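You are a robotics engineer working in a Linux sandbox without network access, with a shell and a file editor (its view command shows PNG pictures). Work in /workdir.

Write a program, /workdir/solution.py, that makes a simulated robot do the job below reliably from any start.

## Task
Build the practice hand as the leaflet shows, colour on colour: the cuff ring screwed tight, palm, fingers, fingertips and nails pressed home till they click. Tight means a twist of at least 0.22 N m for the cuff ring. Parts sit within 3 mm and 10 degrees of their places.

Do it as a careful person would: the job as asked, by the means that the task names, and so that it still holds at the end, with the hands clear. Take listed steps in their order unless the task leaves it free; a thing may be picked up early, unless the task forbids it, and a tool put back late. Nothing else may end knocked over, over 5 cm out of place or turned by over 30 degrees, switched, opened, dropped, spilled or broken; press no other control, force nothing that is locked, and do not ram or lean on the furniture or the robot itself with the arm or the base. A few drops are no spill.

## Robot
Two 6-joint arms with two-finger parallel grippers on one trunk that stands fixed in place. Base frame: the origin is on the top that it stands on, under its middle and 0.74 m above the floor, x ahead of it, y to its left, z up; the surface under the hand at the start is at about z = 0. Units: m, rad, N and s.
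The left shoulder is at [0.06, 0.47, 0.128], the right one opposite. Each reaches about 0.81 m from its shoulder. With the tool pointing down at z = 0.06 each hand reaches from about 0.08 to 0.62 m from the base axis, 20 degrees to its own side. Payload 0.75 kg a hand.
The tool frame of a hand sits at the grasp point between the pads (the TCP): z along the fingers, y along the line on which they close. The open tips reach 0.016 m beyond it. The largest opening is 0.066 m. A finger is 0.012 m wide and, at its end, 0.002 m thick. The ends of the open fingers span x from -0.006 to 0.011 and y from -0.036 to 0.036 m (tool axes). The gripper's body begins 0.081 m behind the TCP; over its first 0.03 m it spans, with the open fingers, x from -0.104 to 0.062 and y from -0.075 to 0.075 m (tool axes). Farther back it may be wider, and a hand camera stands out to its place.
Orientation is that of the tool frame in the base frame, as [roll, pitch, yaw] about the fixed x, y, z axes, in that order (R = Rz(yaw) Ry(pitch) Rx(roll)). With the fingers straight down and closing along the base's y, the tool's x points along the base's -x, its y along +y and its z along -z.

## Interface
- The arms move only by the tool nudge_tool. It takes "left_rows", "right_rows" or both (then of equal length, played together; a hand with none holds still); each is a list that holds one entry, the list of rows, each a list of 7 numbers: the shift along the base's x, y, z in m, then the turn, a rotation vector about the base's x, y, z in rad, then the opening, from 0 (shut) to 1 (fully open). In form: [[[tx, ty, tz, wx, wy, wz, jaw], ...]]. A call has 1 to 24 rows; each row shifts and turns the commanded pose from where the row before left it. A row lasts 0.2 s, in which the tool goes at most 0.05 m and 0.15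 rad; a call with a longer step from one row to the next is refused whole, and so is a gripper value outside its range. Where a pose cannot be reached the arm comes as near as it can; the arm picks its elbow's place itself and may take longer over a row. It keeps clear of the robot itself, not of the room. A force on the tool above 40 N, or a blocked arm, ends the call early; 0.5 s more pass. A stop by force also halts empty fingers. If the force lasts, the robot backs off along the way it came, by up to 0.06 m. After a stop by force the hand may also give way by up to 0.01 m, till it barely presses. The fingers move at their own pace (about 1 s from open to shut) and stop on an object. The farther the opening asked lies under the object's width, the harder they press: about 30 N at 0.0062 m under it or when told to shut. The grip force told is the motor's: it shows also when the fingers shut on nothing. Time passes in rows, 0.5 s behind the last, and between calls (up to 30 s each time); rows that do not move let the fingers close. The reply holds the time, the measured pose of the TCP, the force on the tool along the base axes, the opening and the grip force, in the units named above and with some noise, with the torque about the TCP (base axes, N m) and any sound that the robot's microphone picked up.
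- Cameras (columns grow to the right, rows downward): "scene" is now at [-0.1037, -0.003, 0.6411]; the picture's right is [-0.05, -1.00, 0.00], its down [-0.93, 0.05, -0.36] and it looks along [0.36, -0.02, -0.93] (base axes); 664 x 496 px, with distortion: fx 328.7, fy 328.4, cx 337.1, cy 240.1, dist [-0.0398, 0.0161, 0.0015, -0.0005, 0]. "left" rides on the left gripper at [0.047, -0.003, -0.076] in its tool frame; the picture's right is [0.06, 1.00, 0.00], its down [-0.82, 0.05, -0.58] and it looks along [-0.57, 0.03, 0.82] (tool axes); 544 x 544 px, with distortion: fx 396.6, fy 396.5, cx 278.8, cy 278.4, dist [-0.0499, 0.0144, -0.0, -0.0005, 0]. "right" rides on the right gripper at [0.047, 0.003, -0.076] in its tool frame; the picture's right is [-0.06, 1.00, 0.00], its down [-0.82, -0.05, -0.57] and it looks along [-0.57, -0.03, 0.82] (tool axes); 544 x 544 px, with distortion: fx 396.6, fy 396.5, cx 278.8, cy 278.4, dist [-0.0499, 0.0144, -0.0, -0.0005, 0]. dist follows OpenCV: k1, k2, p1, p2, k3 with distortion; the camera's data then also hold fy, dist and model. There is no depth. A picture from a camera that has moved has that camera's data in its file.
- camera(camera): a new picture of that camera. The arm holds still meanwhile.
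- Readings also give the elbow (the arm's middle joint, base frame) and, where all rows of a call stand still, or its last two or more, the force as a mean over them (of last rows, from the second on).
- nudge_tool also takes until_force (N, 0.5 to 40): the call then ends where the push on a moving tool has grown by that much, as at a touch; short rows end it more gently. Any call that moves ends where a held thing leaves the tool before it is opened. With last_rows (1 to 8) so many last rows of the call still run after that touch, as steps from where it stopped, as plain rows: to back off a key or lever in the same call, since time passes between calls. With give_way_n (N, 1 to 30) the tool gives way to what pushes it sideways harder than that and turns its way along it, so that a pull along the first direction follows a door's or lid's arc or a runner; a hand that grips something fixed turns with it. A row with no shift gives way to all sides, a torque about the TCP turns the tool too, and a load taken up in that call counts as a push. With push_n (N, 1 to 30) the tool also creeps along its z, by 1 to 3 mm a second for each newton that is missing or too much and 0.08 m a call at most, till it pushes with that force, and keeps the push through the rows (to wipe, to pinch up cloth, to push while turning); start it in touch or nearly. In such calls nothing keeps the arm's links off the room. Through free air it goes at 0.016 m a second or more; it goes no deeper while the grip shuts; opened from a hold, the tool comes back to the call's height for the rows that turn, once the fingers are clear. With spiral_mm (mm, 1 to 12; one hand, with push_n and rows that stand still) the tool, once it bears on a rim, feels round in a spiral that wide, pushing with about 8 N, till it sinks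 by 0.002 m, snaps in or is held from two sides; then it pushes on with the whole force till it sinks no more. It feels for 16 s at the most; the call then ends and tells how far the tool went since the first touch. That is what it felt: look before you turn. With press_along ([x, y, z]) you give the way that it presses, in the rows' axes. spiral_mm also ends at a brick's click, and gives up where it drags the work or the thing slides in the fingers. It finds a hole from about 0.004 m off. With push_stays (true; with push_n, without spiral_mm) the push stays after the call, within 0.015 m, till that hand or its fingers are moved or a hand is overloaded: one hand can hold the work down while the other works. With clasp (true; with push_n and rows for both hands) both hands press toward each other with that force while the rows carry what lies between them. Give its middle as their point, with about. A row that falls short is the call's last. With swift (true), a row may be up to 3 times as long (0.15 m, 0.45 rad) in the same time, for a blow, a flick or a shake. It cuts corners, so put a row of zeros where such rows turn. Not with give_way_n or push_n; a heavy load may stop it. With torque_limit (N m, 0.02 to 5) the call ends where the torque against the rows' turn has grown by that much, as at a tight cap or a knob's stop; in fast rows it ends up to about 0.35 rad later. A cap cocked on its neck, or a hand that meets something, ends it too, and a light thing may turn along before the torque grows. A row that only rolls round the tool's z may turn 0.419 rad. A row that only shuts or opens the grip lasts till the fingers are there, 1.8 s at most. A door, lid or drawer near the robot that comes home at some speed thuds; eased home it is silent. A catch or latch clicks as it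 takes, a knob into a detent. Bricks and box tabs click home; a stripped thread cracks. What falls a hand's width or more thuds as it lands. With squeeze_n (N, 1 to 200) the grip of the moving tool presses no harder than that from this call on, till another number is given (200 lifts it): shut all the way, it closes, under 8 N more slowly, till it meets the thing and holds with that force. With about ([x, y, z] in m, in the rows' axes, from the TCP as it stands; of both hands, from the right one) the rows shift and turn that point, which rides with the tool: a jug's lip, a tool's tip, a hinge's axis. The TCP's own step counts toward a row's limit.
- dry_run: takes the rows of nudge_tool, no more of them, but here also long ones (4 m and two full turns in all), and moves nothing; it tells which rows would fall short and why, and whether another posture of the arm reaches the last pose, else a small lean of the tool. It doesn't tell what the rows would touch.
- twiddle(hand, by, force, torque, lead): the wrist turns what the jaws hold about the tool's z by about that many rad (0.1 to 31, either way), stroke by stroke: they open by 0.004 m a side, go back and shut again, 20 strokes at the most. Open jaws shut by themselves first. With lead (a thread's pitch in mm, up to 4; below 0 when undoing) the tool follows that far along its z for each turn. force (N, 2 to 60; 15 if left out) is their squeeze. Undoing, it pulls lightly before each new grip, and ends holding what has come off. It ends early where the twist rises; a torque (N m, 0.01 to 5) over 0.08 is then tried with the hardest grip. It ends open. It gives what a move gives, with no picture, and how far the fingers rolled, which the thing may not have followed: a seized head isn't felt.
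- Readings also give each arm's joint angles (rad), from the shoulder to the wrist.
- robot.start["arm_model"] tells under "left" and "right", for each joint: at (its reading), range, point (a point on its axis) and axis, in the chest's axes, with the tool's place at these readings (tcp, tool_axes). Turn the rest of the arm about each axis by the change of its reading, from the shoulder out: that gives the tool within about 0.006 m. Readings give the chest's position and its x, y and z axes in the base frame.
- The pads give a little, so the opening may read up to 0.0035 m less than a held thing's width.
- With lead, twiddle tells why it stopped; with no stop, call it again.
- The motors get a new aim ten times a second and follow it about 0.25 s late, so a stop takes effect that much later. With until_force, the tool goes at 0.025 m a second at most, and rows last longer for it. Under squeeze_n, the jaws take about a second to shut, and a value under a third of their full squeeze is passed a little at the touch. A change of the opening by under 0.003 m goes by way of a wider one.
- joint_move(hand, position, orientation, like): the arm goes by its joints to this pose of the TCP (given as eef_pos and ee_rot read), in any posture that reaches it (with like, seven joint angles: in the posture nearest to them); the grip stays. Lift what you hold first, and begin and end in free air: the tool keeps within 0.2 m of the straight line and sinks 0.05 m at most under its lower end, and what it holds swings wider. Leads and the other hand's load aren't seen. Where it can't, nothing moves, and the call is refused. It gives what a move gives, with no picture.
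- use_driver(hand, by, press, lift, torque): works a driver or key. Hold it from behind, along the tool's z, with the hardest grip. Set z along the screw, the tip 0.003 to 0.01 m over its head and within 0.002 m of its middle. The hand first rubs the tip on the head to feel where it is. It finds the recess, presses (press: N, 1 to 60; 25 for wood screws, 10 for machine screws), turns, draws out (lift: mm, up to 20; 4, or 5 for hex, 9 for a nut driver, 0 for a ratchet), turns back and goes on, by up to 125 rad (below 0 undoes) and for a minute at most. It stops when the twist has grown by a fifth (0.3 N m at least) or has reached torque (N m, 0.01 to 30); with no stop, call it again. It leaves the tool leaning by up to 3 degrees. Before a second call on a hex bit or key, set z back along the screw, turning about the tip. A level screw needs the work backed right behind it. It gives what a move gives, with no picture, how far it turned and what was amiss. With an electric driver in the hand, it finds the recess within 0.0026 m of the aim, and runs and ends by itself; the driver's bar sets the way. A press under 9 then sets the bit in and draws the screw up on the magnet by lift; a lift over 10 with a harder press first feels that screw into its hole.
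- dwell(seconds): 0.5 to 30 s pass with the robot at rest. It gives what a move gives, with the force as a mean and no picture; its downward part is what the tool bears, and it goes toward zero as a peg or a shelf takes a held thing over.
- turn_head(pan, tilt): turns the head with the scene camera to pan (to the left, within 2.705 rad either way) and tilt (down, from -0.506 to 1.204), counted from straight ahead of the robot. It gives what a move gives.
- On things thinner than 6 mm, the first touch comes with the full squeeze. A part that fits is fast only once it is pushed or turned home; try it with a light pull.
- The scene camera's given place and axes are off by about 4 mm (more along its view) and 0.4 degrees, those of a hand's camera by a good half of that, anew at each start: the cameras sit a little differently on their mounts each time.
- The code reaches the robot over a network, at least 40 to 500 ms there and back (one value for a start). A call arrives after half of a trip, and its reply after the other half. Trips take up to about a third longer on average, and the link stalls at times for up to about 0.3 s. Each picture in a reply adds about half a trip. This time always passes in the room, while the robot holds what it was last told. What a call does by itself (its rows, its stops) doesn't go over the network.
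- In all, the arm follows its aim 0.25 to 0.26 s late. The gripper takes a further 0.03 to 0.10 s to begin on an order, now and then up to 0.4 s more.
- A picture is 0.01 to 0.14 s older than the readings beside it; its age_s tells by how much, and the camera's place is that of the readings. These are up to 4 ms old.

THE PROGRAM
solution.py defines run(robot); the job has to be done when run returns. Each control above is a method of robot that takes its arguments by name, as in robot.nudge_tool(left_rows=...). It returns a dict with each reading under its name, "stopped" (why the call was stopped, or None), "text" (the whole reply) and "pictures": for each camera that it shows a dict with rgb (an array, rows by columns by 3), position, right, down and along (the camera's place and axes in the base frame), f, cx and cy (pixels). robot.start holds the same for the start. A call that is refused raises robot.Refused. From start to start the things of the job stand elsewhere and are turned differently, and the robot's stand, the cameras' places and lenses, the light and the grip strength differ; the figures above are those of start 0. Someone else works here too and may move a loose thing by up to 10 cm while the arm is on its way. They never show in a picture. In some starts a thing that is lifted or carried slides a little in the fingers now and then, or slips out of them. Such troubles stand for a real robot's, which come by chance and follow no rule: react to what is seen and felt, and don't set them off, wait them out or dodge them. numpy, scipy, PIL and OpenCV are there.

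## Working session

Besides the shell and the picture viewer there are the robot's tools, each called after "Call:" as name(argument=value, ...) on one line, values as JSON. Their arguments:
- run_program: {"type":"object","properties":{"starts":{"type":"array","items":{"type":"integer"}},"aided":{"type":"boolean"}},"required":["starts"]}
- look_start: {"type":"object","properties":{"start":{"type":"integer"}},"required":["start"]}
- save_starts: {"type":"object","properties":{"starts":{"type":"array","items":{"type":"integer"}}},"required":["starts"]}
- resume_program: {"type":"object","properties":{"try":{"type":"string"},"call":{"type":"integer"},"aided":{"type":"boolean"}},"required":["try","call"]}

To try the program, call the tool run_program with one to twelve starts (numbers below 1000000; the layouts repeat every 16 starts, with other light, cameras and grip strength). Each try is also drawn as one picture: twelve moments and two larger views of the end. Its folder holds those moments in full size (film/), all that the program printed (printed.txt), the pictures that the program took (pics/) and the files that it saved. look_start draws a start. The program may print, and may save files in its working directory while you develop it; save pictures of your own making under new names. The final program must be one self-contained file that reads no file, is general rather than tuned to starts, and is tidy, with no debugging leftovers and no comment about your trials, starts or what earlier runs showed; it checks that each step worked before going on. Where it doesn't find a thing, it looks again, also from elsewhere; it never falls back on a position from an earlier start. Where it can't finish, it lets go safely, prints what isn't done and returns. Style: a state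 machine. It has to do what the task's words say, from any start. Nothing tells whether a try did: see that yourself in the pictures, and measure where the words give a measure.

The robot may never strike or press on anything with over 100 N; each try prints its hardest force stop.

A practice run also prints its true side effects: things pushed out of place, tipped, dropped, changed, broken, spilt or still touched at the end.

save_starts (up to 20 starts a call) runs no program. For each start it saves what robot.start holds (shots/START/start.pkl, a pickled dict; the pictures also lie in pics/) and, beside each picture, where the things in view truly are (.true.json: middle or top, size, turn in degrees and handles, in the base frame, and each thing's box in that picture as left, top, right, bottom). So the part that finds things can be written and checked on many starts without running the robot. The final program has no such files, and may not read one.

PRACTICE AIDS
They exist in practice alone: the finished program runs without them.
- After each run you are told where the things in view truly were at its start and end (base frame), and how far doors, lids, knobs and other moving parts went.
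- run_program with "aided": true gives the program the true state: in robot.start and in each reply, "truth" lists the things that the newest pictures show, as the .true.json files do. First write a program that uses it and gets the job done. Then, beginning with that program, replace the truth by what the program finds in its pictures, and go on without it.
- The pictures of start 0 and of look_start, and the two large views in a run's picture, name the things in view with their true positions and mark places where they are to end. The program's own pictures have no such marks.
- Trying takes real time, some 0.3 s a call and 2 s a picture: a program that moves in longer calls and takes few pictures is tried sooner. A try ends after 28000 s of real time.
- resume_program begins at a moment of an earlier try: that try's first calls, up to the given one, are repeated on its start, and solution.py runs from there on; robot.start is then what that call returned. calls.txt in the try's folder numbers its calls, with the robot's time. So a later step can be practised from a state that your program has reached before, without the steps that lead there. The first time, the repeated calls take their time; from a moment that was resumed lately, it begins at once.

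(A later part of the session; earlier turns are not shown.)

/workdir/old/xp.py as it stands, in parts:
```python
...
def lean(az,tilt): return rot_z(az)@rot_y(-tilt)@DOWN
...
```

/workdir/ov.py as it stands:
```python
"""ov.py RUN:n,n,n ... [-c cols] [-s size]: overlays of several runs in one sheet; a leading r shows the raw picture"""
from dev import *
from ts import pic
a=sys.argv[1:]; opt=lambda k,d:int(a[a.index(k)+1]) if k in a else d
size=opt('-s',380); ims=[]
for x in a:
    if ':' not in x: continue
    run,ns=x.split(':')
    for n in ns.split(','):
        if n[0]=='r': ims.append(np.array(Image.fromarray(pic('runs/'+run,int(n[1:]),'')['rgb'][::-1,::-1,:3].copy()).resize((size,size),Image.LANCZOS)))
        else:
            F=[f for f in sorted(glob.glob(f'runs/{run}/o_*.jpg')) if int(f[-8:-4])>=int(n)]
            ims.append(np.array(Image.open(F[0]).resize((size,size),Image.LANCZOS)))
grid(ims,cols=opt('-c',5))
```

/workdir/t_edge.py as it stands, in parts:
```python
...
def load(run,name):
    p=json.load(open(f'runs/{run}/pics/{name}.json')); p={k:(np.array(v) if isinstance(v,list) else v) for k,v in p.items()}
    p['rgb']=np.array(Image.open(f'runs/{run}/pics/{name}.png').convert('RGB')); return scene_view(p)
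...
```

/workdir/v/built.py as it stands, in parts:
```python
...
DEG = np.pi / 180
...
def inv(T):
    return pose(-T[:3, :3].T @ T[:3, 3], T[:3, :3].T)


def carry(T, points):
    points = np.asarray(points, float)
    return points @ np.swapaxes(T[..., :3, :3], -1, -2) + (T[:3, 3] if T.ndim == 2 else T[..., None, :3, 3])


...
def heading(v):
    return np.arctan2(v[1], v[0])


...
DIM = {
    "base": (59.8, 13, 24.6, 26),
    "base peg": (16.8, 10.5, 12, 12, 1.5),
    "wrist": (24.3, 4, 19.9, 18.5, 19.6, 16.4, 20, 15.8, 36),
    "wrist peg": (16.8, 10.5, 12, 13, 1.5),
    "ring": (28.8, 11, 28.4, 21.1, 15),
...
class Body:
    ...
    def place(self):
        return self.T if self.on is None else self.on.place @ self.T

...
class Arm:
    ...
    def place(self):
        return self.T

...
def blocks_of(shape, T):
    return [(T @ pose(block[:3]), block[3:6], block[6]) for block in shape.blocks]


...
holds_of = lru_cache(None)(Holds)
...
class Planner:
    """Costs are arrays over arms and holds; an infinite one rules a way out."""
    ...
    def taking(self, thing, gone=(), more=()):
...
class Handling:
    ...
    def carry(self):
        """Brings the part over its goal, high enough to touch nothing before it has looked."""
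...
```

View /workdir/v/m.png

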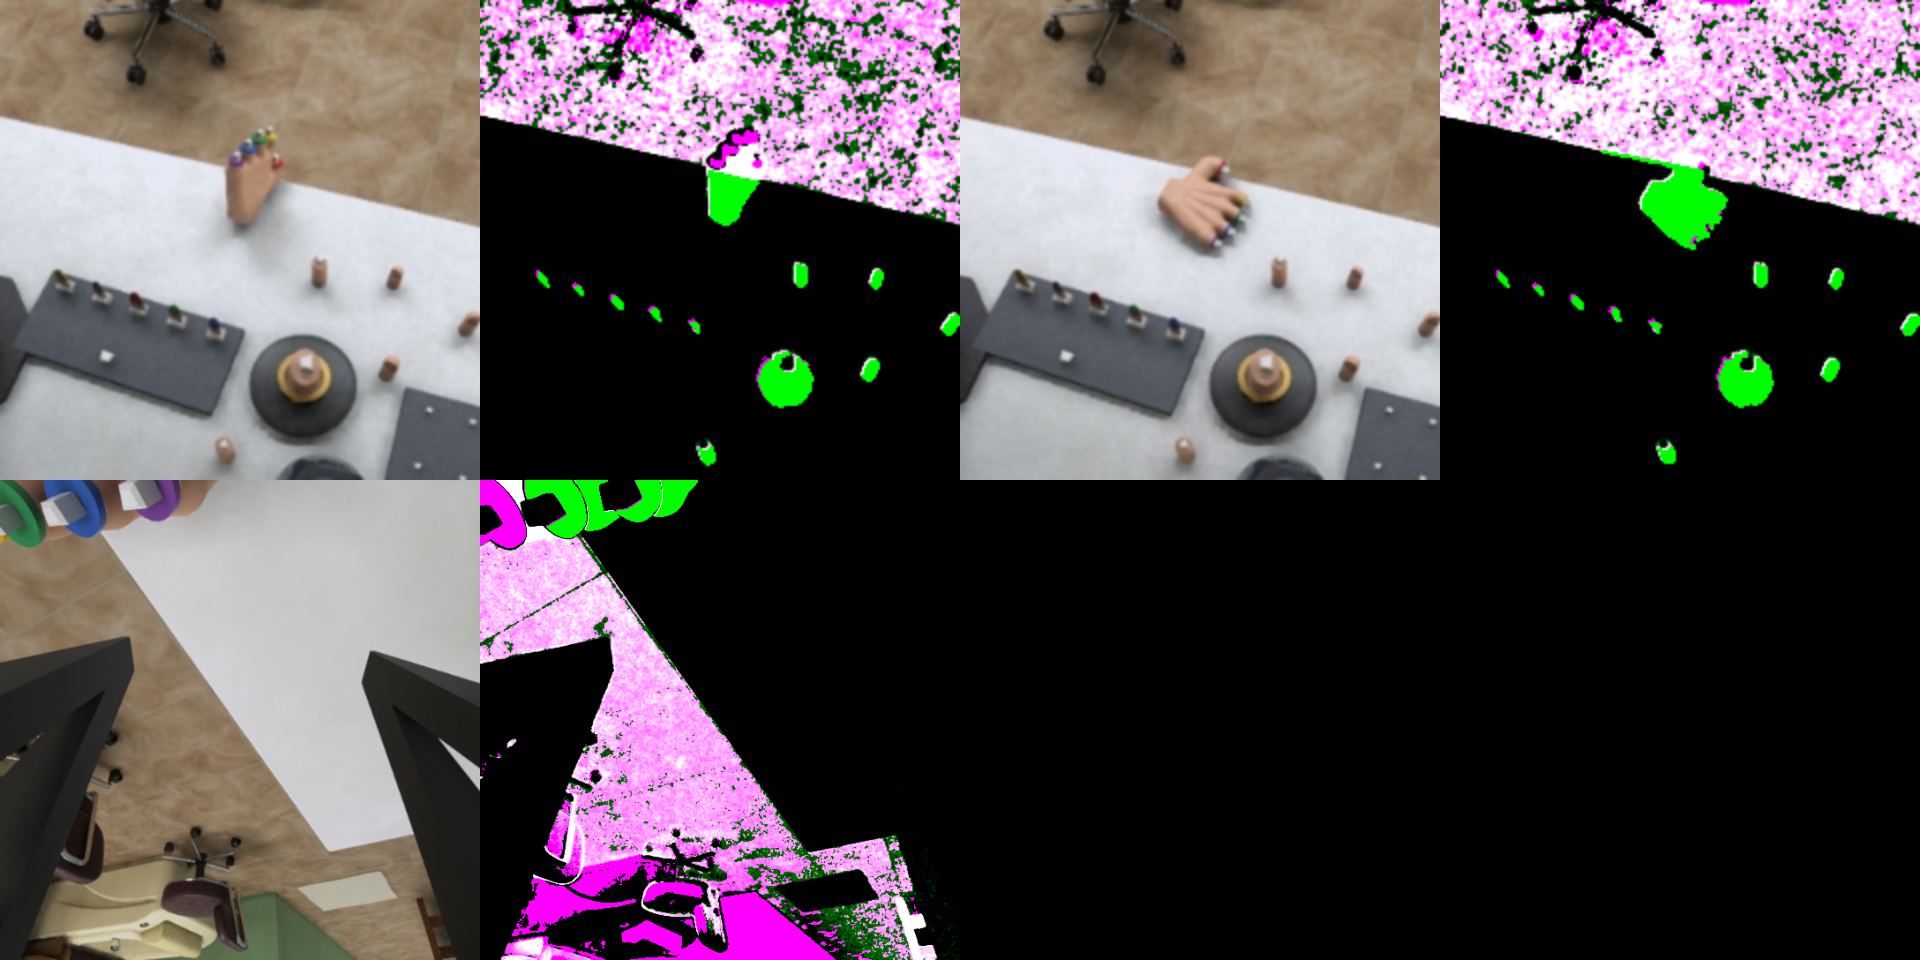

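```bash
cd /workdir && python3 ov.py 054_start1092:813,827,832,875,881,925 2>&1 | tail -3
```

```text
(no output)
```

View /workdir/v/m.png

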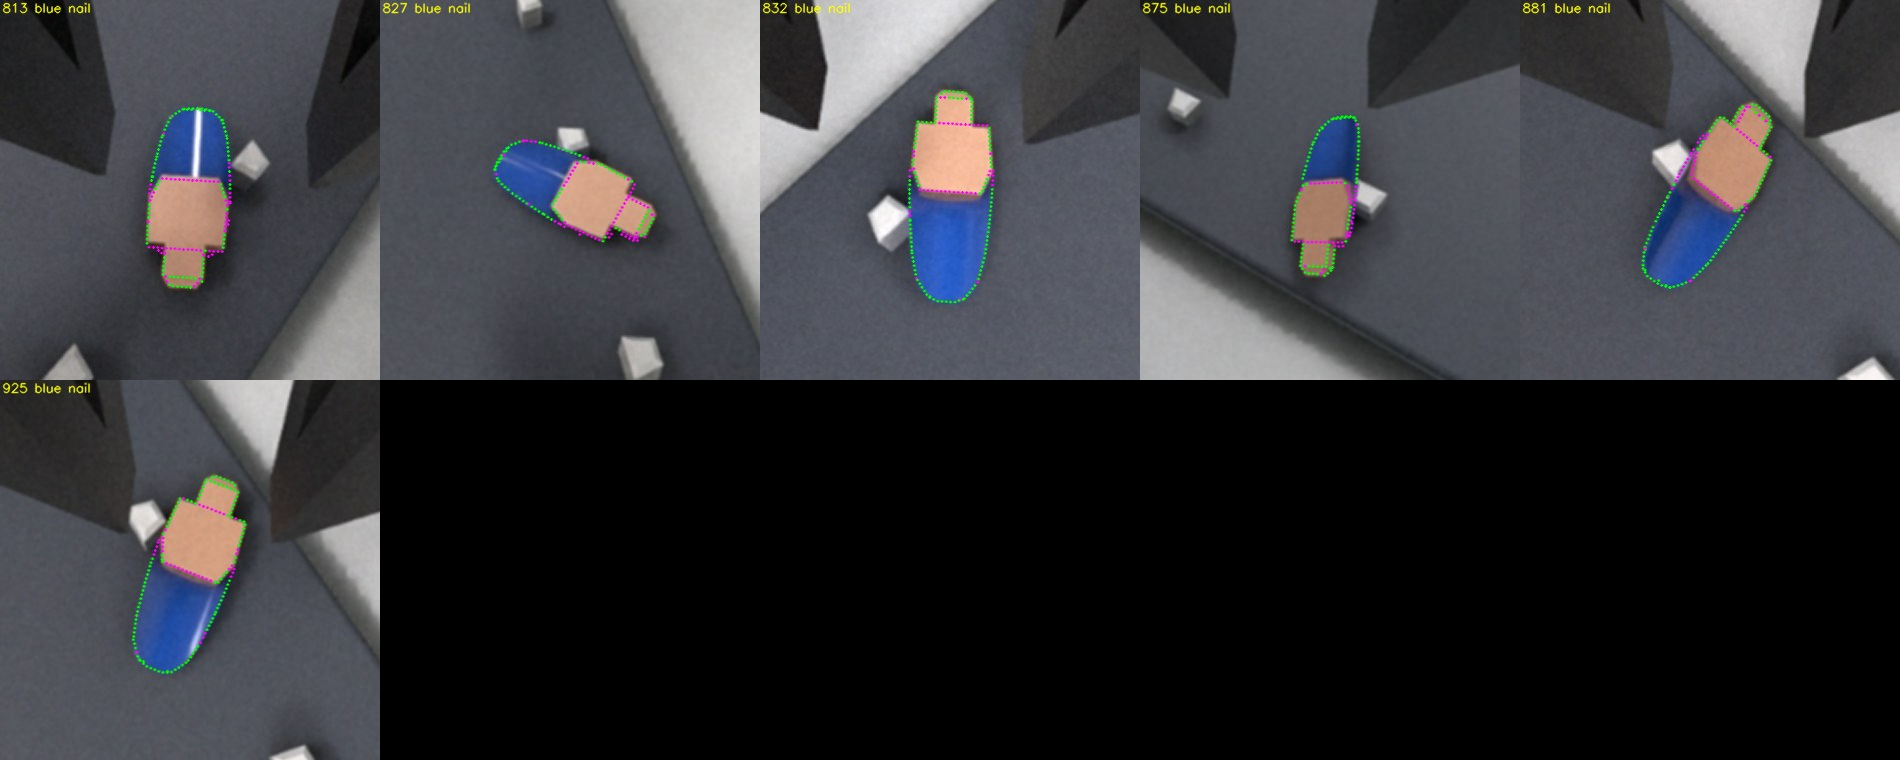

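```bash
cd /workdir && cat dev.py | head -120; ls runs/054_start1092 | head -20; python3 lg.py 054_start1092 920 1400 -v | grep -E "recognise|APPROACH|touch_ground|stopped" | cut -c1-200
```

```text
"""loads the src pieces into one namespace, with development helpers"""
import glob,pickle,json,os,sys,time
def _load():
    g=globals()
    if not os.path.exists('/workdir/src/a_size.py'): g['DIM']=json.load(open('/workdir/dim.json'))
    for f in sorted(glob.glob('/workdir/src/[a-z]_*.py')): exec(compile(open(f).read(),f,'exec'),g)
_load()
np.set_printoptions(precision=2,suppress=True,linewidth=220)
from PIL import Image
U=np.array([1e3]*3+[57.3]*3)
def overlay(view,bodies,r=None,centre=None,size=400,label='',flip=True):
    d=Drawing(view,bodies); e=d.edges(2.5)
    im=np.clip(view.rgb,0,255).astype(np.uint8)
    if centre is None: centre=view.size/2
    if r is None: r=view.size.max()/2
    s=size/(2*r); M=np.array([[s,0,size/2-s*centre[0]],[0,s,size/2-s*centre[1]]])
    if flip: M=np.array([[-s,0,size/2+s*centre[0]],[0,-s,size/2+s*centre[1]]])
    im=cv2.warpAffine(im,M,(size,size),flags=cv2.INTER_CUBIC)
    if e is not None and len(e['uv']):
        off,sc=find_edges(view,e,2)
        for uv,o,c in zip(e['uv']@M[:,:2].T+M[:,2],off,sc):
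            cv2.circle(im,tuple(int(x) for x in np.round(uv*4)),3,(0,255,0) if c>.15 and abs(o)<1 else (255,0,255),-1,cv2.LINE_AA,2)
    cv2.putText(im,label,(2,12),0,0.42,(255,255,0),1,cv2.LINE_AA)
    return im
def grid(ims,out='/workdir/v/m.png',cols=5):
    ims=list(ims); cols=min(cols,len(ims)); ims+= [np.zeros_like(ims[0])]*(-len(ims)%cols)
    Image.fromarray(np.vstack([np.hstack(ims[i:i+cols]) for i in range(0,len(ims),cols)])).save(out)
def myname(n):
    for k in ('base','wrist','ring','palm'):
        if k in n: return k
    if 'board' in n or n=='leaflet': return n
    return n.split('-')[0].split()[0]+(' nail' if 'nail' in n else ' tip' if 'tip' in n else ' finger')
def true_pose(t):
    s=shape_of(myname(t['name'])); R=rot_z(t['yaw']*DEG); m=s.middle.copy(); m[2]=0
    return pose(np.r_[t['centre'][:2],t['foot_top_z'][0]+(0.006 if 'nail tip' in t['name'] else 0)]-R@m,R)
def layout(start):
    T={}
    for f in glob.glob(f'/workdir/shots/{start%16}/pics/*.true.json'):
        d=json.load(open(f)); T.update({myname(x['name']):x for x in (d if isinstance(d,list) else d['things'])})
    return T
class Tap:
    """stands in for the robot: counts calls, keeps truth and prints unusual text"""
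    def __init__(s,robot): s.r=robot; s.start=robot.start; s.Refused=robot.Refused; s.n=0; s.pics=0; s.truth={}; s.note(robot.start); s.clock=0
    def note(s,r): s.now={myname(t['name']):t for t in r.get('truth',[])}; s.truth.update({myname(t['name']):t for t in r.get('truth',[])}); s.clock=r.get('clock',getattr(s,'clock',0))
    def __getattr__(s,k):
        def f(**kw):
            if s.n>s.__dict__.get('limit',1e9): raise Stop()
            r=getattr(s.r,k)(**kw); s.n+=1; s.pics+=k=='camera'; s.note(r)
            extra=[l for l in r['text'].split('\n') if l and not l.startswith(('clock','left_','right_','chest','head pan','left joints allow','right joints allow','picture','The picture','stops so far'))]
            if k not in('camera',) and extra: print('   [%d %s]'%(s.n,k),*dict.fromkeys(x.replace('; the commanded pose is now the measured one','; RESET') for x in extra))
            return r
        return f
class Fixed:
    def __init__(s): s.T=np.eye(4)
def shot(s): return pickle.load(open(f'/workdir/shots/{s}/start.pkl','rb'))
def scene_view(pic): return View(pic,Fixed(),camera_pose(pic))
class Dummy:
    def __init__(s,start): s.start=start
def keep(view):
    """a view, frozen, small enough to store"""
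    import copy
    v=copy.copy(view); v.masks={}; v.carrier=Fixed(); v.carrier.T=view.carrier.T.copy(); v.rgb=np.clip(view.rgb*200,0,65535).astype(np.uint16); return v
def thaw(v):
    v.rgb=v.rgb.astype(np.float32)/200 if v.rgb.dtype==np.uint16 else v.rgb; return v
def lying_pose(t,roll=0.):
    n=myname(t['name']); s=shape_of(n); R=rot_z(t['yaw']*DEG)@rot_x(t['tilt']*DEG)@rot_z(roll*(n!='palm'))
    return pose(np.array(t['centre'])-R@s.middle,R)
def quiet(): sys.stdout=open('log.txt','w',buffering=1)
Fixed.chain=lambda s:[s]
Fixed.place=property(lambda s:s.T)
def errors(w,truth):
    out=[]
    for n,t in w.things.items():
        if n in truth and n!='leaflet':
            x=truth[n]; e=(t.middle-x['centre'])*1e3; dy=wrap(heading(t.place[:3,0])-x['yaw']*DEG)/DEG*(n!='ring')
            if x['tilt']>30: dy=0
            out.append((n,e.round(1).tolist(),round(float(dy)),round(tilt_of(t.place)/DEG-x['tilt'])))
    return out
def spy():
    """logs looks and keeps small overlays"""
    look=World.look
    def wrapped(w,view,subjects=(),**k):
        t0=time.time(); arm=view.carrier; before=arm.T; rel=[inv(arm.T)@s.place for s in subjects]
        ok=look(w,view,subjects,**k)
        if subjects:
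            print('  look %d %s %s'%(w.robot.n,arm.side[0],'ok' if ok else 'FAIL'),*['|%s m%.2f n%d d%s'%(s.name,s.match,s.seen,np.round(gap(s.place,arm.T@x)*U,1).tolist()) for s,x in zip(subjects,rel)])
            s=subjects[-1]; d=norm(s.middle-view.T[:3,3]); r=float(np.clip(396*.75*norm(s.shape.high-s.shape.low)/d,110,280))
            m=[(b,b.mute,b.match,b.seen) for b in list(w.things.values())]
            for b in subjects: b.mute=False
            im=overlay(view,w.in_sight(view)+[arm.jaws],r=r,centre=view.project(s.middle)[0],size=380,label='%d %s %s'%(w.robot.n,s.name,'' if ok else 'FAIL'))
            Image.fromarray(im).save('o_%04d.jpg'%w.robot.n,quality=88)
        return ok
    World.look=wrapped
    g=globals(); rec=g['recognise']; rs=g['respin']
    def recognise(w,view,around,blob,names):
        t0=time.time(); x=rec(w,view,around,blob,names); print('  recognise',w.robot.n,blob.point,'%.3f'%blob.size,x and (x.name,round(float(x.score),2),round(tilt_of(x.T)/DEG)),'%.1fs'%(time.time()-t0)); return x
    def respin(w,view,thing,*a):
        x=rs(w,view,thing,*a)
        if x is not None: print('  RESPIN',w.robot.n,thing.name,gap(x,thing.place)*U)
        return x
    g['recognise']=recognise; g['respin']=respin
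    sp=g['slid_pose']
    def slid_pose(w,view,thing):
        x=sp(w,view,thing)
        if x is not None: print('  SLID',w.robot.n,thing.name,(gap(x,thing.T)*U).round(1).tolist())
        return x
    g['slid_pose']=slid_pose
def dump(w,name):
    r=w.robot; hold=[w,w.head]+w.arms
    for x in hold: x.robot=None
    pickle.dump((w,r.n,r.truth),open(name,'wb'))
    for x in hold: x.robot=r
def sheet(run,first=0,count=24,cols=6,size=300,pick=None):
    F=sorted(glob.glob(f'/workdir/runs/{run}*/o_*.jpg')); F=[f for f in F if (int(f[-8:-4]) in pick if pick else int(f[-8:-4])>=first)][:count]
    grid([np.array(Image.open(f).resize((size,size),Image.LANCZOS)) for f in F],cols=cols)
def trace():
    """logs the states and the details of inserting"""
    g=globals()
    for st in State:
        n=st.name.lower()
calls.txt
cp_0069.pkl
cp_0084.pkl
cp_0113.pkl
cp_0147.pkl
cp_0172.pkl
cp_0198.pkl
cp_0232.pkl
cp_0258.pkl
cp_0277.pkl
cp_0297.pkl
cp_0338.pkl
cp_0368.pkl
cp_0396.pkl
cp_0426.pkl
cp_0454.pkl
cp_0482.pkl
cp_0513.pkl
cp_0541.pkl
cp_0572.pkl
#920 APPROACH the blue nail l 19.7 L-95 b95 ->(0.27,0.22)
    touch_ground [-2.2,1.8,1.2,0.4,0.4,0.1] low 14.6
  recognise 964 [0.27 0.23 0.02] 0.012 ('blue nail',0.86,90) 0.2s
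#966 APPROACH the blue nail l 27.3 L-91 b120 ->(0.31,0.21)
    touch_ground [-2.8,3.3,4,0.9,0.8,0.1] low 13
  recognise 1008 [0.29 0.22 0.02] 0.019 ('blue nail',0.94,94) 0.2s
#1010 APPROACH the blue nail l 20.3 L91 b282 ->(0.27,0.21)
    touch_ground [-1.3,1.7,0.6,0.4,0.7,0.4] low 14.2
  recognise 1053 [0.28 0.22 0.02] 0.009 ('blue nail',0.82,90) 0.3s
#1056 APPROACH the blue nail l 19.9 L-89 b105 ->(0.27,0.21)
    touch_ground [-3.7,4,2.4,0.9,0.6,0] low 12.7
  recognise 1101 [0.26 0.22 0.02] 0.013 ('blue nail',0.93,88) 0.2s
#1103 APPROACH the blue nail l 20.6 L-89 b108 ->(0.26,0.20)
    touch_ground [-0.9,1.1,1.4,0.3,0.1,0.5] low 14.4
  recognise 1146 [0.27 0.22 0.02] 0.019 ('blue nail',0.93,94) 0.2s
#1148 APPROACH the blue nail l 19.2 L-96 b106 ->(0.26,0.24)
    touch_ground [-0.3,0.1,1.6,-0.1,0.2,0.2] low 14.4
  recognise 1191 [0.27 0.22 0.02] 0.009 ('blue nail',0.85,90) 0.2s
#1194 APPROACH the blue nail l 18.7 L89 b273 ->(0.26,0.24)
    touch_ground [-0.5,2.6,1.6,0.5,0.4,0.3] low 13.7
  recognise 1239 [0.26 0.23 0.02] 0.013 ('blue nail',0.9,88) 0.3s
#1241 APPROACH the blue nail l 19.7 L-84 b108 ->(0.27,0.19)
    touch_ground [-1.1,1.1,1.6,0.3,0.4,-0.1] low 13.3
  recognise 1283 [0.26 0.21 0.02] 0.013 ('blue nail',0.93,94) 0.2s
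#1285 APPROACH the blue nail l 19.8 L-90 b103 ->(0.26,0.24)
    touch_ground [0.1,1,1.7,0.3,0.2,-0.1] low 13.6
  recognise 1328 [0.27 0.21 0.02] 0.009 ('blue nail',0.84,92) 0.2s
#1331 APPROACH the blue nail l 19.4 L-87 b90 ->(0.26,0.24)
    touch_ground [-2.6,1.4,1.1,0.6,0.6,0.2] low 13.3
  recognise 1376 [0.26 0.22 0.02] 0.013 ('blue nail',0.93,88) 0.3s
#1378 APPROACH the blue nail l 18.5 L84 b278 ->(0.27,0.18)
    touch_ground [-0.9,0.6,1.5,0.2,0.5,-0.2] low 13.2
```

```bash
cd /workdir && python3 lg.py 054_start1098 -b | tail -50 | cut -c1-220
```

```text
  SLID 255 palm [-58.4,-1.6,13.9,1.7,-36.1,4.3]
    let_go TRUE palm [-300,-148,-62,-20] tilt 0
#265 APPROACH the palm r 0.1 L12 b0
    let_go TRUE palm [-1,1,0,0] tilt 0
#292 APPROACH the purple finger l 1.6 L24 b0
    let_go no truth
#321 APPROACH the blue finger r 0.9 L12 b0
    let_go TRUE blue finger [0,0,0,0] tilt 0
#351 APPROACH the green finger l 1 L24 b350
    let_go TRUE green finger [-1,0,0,0] tilt 0
#393 APPROACH the yellow finger l 1.5 L24 b350
    let_go TRUE yellow finger [0,0,0,0] tilt 0
#425 APPROACH the red finger l 0.6 L12 b0
    let_go TRUE red finger [0,0,0,0] tilt 0
#451 APPROACH the purple tip l 1.9 L24 b350
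    let_go no truth
#479 APPROACH the green tip l 1.5 L24 b270
    let_go TRUE green tip [0,0,1,-1] tilt 0
#509 APPROACH the blue tip l 3 L35 b210
    let_go TRUE blue tip [-1,0,1,-1] tilt 0
#540 APPROACH the yellow tip l 2.1 L35 b350
    let_go TRUE yellow tip [-1,0,1,1] tilt 0
#572 APPROACH the red tip l 0.9 L12 b350
    let_go TRUE red tip [0,0,1,1] tilt 0
#602 SHIFT_BOARD the red tip
#602 APPROACH the purple nail r 6.6 L24 b0
    let_go no truth
#631 APPROACH the blue nail r 1 L24 b0
   [641 nudge_tool] stopped in row 2 (right hand): the force on the tool passed its limit at 40 N (the readings are from after the stop); RESET
the blue nail: the right arm was stopped: stopped in row 2 (right hand): the force on the tool passed its limit at 40 N (the readings are from after the stop)
#641 RECOVER the blue nail
    run missing [] bad [('base',[6.3,-0.1,-6.4],0,0),('red finger',[5.7,0,-4.9],0,0),('green finger',[6.5,0.6,-4.3],0,0),('wrist',[5.2,0.1,-6.2],0,0),('yellow finger',[5.
#646 APPROACH the blue nail r 3.5 L32 b0
the blue nail: the nail board is not where it was
#659 RECOVER the blue nail
    run missing [] bad [('base',[6.1,-0.1,-6.4],1,0),('red finger',[5.6,-0.1,-4.9],0,0),('green finger',[6.3,0.5,-4.3],0,0),('wrist',[5,0,-6.2],0,0),('yellow finger',[5.4
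#670 APPROACH the blue nail r 5.6 L24 b0
the blue nail: the nail board is not where it was
#685 RECOVER the blue nail
    run missing [] bad [('base',[6,-0.2,-6.4],1,0),('red finger',[5.5,-0.2,-4.9],0,0),('green finger',[6.3,0.5,-4.3],0,0),('wrist',[4.9,0,-6.2],0,0),('yellow finger',[5.4
#692 APPROACH the blue nail r 7.6 L-24 b180
    let_go TRUE blue nail [-1,1,-1,2] tilt 1
#724 APPROACH the green nail r 0.4 L24 b0
    let_go TRUE green nail [0,0,0,1] tilt 1
#752 APPROACH the yellow nail r 0.3 L16 b0
    let_go TRUE yellow nail [0,1,-1,3] tilt 1
#781 APPROACH the red nail r 0.2 L16 b0
    let_go TRUE red nail [1,0,0,1] tilt 2
#809 FINISH the red nail
The hand is built.
```

```bash
cd /workdir && ls runs/054_start1092 | grep cp_ | tail -16 | tr '\n' ' '; sed -n 120,200p dev.py | grep -n "def " ; cat > t1092.py <<'EOF'
import sys
from dev import *
import dev,glob
for f in sorted(glob.glob('runs/054_start1092/cp_*.pkl')):
    n=int(f[-8:-4])
    if n<800: continue
    x=pickle.load(open(f,'rb')); w=x[0]
    if 'blue nail' not in w.things: continue
    t=w['blue nail']; p=Planner(w)
    tk=p.taking(t); h=holds_of(t.name)
    a,k=np.unravel_index(tk.argmin(),tk.shape)
    b=w['finger board']
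    print(n,'nail',t.place[:3,3]*1e3,'top',carry(t.place,(0,0,.007))*1e3,'dir',round(heading(t.place[:3,2])/DEG),'in board',(inv(b.place)@t.place)[:3,3]*1e3,'taking',tk.min().round(1),h.lean[k],'truth',x[2].get('blue nail',{}).get('centre'))
    if n==806: print([ (inv(b.place)@T)[:3,3].round(3).tolist()+list(half) for T,half,r in blocks_of(b.shape,b.place)], DIM['board'])
EOF
python3 t1092.py
```

```text
cp_0806.pkl cp_0827.pkl cp_0853.pkl cp_0871.pkl cp_0875.pkl cp_0920.pkl cp_0966.pkl cp_1010.pkl cp_1056.pkl cp_1103.pkl cp_1148.pkl cp_1194.pkl cp_1241.pkl cp_1285.pkl cp_1331.pkl cp_1378.pkl 3:            def wrap_(fn,n):
4:                def f(job):
11:    def after(cls,n,text):
13:        def f(s,*a,**k):
18:    def off(h): return '%d off %s F %s w%.1f'%(h.world.robot.n,np.round(gap(inv(h.goal)@h.thing.place,np.eye(4))*U,1).tolist(),h.arm.force.round().tolist(),h.arm.width*1e3)
23:    def pushed(a,r,*_):
33:def truth_of(w,*names): return [(n,t['centre'],t['yaw'],t['tilt'],t['foot_top_z']) for n in names for t in [w.robot.truth.get(n)] if t]
34:def true_off(w,n):
38:def desc(m):
40:def checkpoint(job,kind='cp',more=()):
48:def revive(w):
52:def snaps(job):
55:    def f(arm):
58:def snap(run,n):
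63:def restore(robot,run,n):
70:def drive(robot,resume=None,until=None,calls=4000,choose=None):Traceback (most recent call last):
  File "/workdir/t1092.py", line 8, in <module>
    if 'blue nail' not in w.things: continue
                          ^^^^^^^^
AttributeError: 'Job' object has no attribute 'things'
```

```bash
cd /workdir && sed -n 158,190p dev.py; sed -i 's/w=x\[0\]$/job=x[0]; w=job.world; revive(w)/; s/p=Planner(w)/p=job.planner/; s/,.truth.,x\[2\].*$/)/' t1092.py && python3 t1092.py
```

```text
    R=m.hold.pose[:3,:3]; return '%s %.1f L%d b%d%s'%(m.arm.side[0],m.cost,round(np.arccos(np.clip(-R[2,2],-1,1))/DEG)*(1 if R[2,0]<1e-6 else -1),round(heading(-R[:,1])/DEG+90)%360,'' if m.final else ' ->(%.2f,%.2f)'%tuple(m.goal[:2,3]))
def checkpoint(job,kind='cp',more=()):
    w=job.world; r=w.robot; hold=[w,w.head]+w.arms; bodies=list(w.things.values())+[a.jaws for a in w.arms]; shapes=[b.shape for b in bodies]
    for x in hold: x.robot=None
    for b in bodies: b.shape=None
    try: pickle.dump((job,r.n,r.truth,*more),open('%s_%04d.pkl'%(kind,r.n),'wb'))
    finally:
        for x in hold: x.robot=r
        for b,s in zip(bodies,shapes): b.shape=s
def revive(w):
    w.dress(); w.__dict__.setdefault('ghosts',{})
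    for a in w.arms: a.jaws.shape=jaws_shape(a.width); a.__dict__.setdefault('eye_found',True)
    return w
def snaps(job):
    """keeps the state before each hand picture"""
    picture=Arm.picture
    def f(arm):
        v=picture(arm); r=job.world.robot; checkpoint(job,'sn',(arm.side,r.now,sys._getframe(1).f_code.co_name)); return v
    Arm.picture=f
def snap(run,n):
    from ts import pic
    run=glob.glob(f'/workdir/runs/{run}')[0]; job,n,_,side,now,who=pickle.load(open(f'{run}/sn_{n:04d}.pkl','rb')); w=revive(job.world); a=w.arms[side=='right']
    w.robot=Dummy(None); w.robot.n=n; w.robot.truth=now
    return job,w,View(pic(run,n,''),a,a.eye),now,who
def restore(robot,run,n):
    job,n,truth=pickle.load(open(glob.glob(f'/workdir/runs/{run}*/cp_{n:04d}.pkl')[0],'rb')); w=job.world; r=Tap(robot); r.n=n; r.truth=truth
    for x in [w,w.head]+w.arms: x.robot=r
    revive(w); job.__dict__.setdefault('suspects',[]); job.__dict__.setdefault('inspections',2); job.__dict__.setdefault('owed',0); job.__dict__.setdefault('board_tries',3); return job
Arm.force=property(lambda a:np.array(a.reply[a.side+'_wrist_force']))
class Stop(Exception): pass
JOB=[None]
def drive(robot,resume=None,until=None,calls=4000,choose=None):
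    """runs the job with logging; until: a part after which to stop"""
806 nail [273.26 239.76  14.02] top [268.8  245.15  14.32] dir 130 in board [-22.16 -33.49  14.03] taking 14.4 90.0
[[0.0, -0.0, 0.005, np.float64(0.1248), np.float64(0.0546), np.float64(0.005)], [-0.096, -0.032, 0.013, np.float64(0.0037699999999999956), np.float64(0.0026499999999999996), np.float64(0.003150000000000001)], [-0.096, 0.032, 0.013, np.float64(0.0037699999999999956), np.float64(0.0026499999999999996), np.float64(0.003150000000000001)], [-0.048, -0.032, 0.013, np.float64(0.0037700000000000025), np.float64(0.0026499999999999996), np.float64(0.003150000000000001)], [-0.048, 0.032, 0.013, np.float64(0.0037700000000000025), np.float64(0.0026499999999999996), np.float64(0.003150000000000001)], [0.0, -0.032, 0.013, np.float64(0.00377), np.float64(0.0026499999999999996), np.float64(0.003150000000000001)], [0.0, 0.032, 0.013, np.float64(0.00377), np.float64(0.0026499999999999996), np.float64(0.003150000000000001)], [0.048, -0.032, 0.013, np.float64(0.0037700000000000025), np.float64(0.0026499999999999996), np.float64(0.003150000000000001)], [0.048, 0.032, 0.013, np.float64(0.0037700000000000025), np.float64(0.0026499999999999996), np.float64(0.003150000000000001)], [0.096, -0.032, 0.013, np.float64(0.0037699999999999956), np.float64(0.0026499999999999996), np.float64(0.003150000000000001)], [0.096, 0.032, 0.013, np.float64(0.0037699999999999956), np.float64(0.0026499999999999996), np.float64(0.003150000000000001)]] [249.6, 109.2, 10]
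827 nail [275.77 242.67  14.78] top [270.4  247.15  14.74] dir 140 in board [-19.49 -36.26  14.78] taking 14.3 -90.0
853 nail [279.04 237.19  14.1 ] top [273.46 241.41  14.01] dir 143 in board [-25.25 -39.    14.11] taking 18.6 90.0
871 nail [279.69 252.91  14.82] top [273.17 253.79  12.43] dir 172 in board [ -9.66 -41.11  14.82] taking inf -32.0
875 nail [283.57 258.55  13.3 ] top [277.26 255.52  13.42] dir -154 in board [ -4.4 -45.5  13.3] taking inf -32.0
920 nail [291.93 244.95  15.25] top [286.84 240.14  15.2 ] dir -137 in board [ -3.85 -45.78  15.25] taking inf -32.0
966 nail [291.6 243.8  13.5] top [286.31 239.21  13.44] dir -139 in board [ -4.97 -45.33  13.5 ] taking inf -32.0
1010 nail [300.32 229.31  12.71] top [294.02 226.31  12.22] dir -155 in board [ -5.32 -44.01  12.71] taking inf -32.0
1056 nail [300.18 225.36  14.64] top [293.98 222.13  14.71] dir -152 in board [ -9.23 -43.46  14.64] taking inf -32.0
1103 nail [289.   221.78  14.38] top [282.  221.9  14.6] dir 179 in board [-11.62 -31.96  14.38] taking inf -32.0
1148 nail [287.52 222.35  14.83] top [280.56 222.98  14.35] dir 175 in board [-10.9  -30.55  14.83] taking 20.2 -90.0
1194 nail [285.7  221.06  15.  ] top [278.71 221.57  15.  ] dir 176 in board [-12.  -28.6  15. ] taking 21.8 78.0
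1241 nail [285.27 217.63  14.79] top [278.42 219.02  15.09] dir 168 in board [-15.36 -27.82  14.79] taking inf -32.0
1285 nail [287.24 214.97  13.52] top [280.33 216.02  13.08] dir 171 in board [-18.21 -29.5   13.52] taking inf -32.0
1331 nail [286.59 214.98  14.79] top [279.61 215.54  14.8 ] dir 175 in board [-18.13 -28.85  14.79] taking 24.7 78.0
1378 nail [286.21 211.18  14.9 ] top [279.32 212.4   15.19] dir 170 in board [-21.87 -28.07  14.9 ] taking 23.6 -102.0
```

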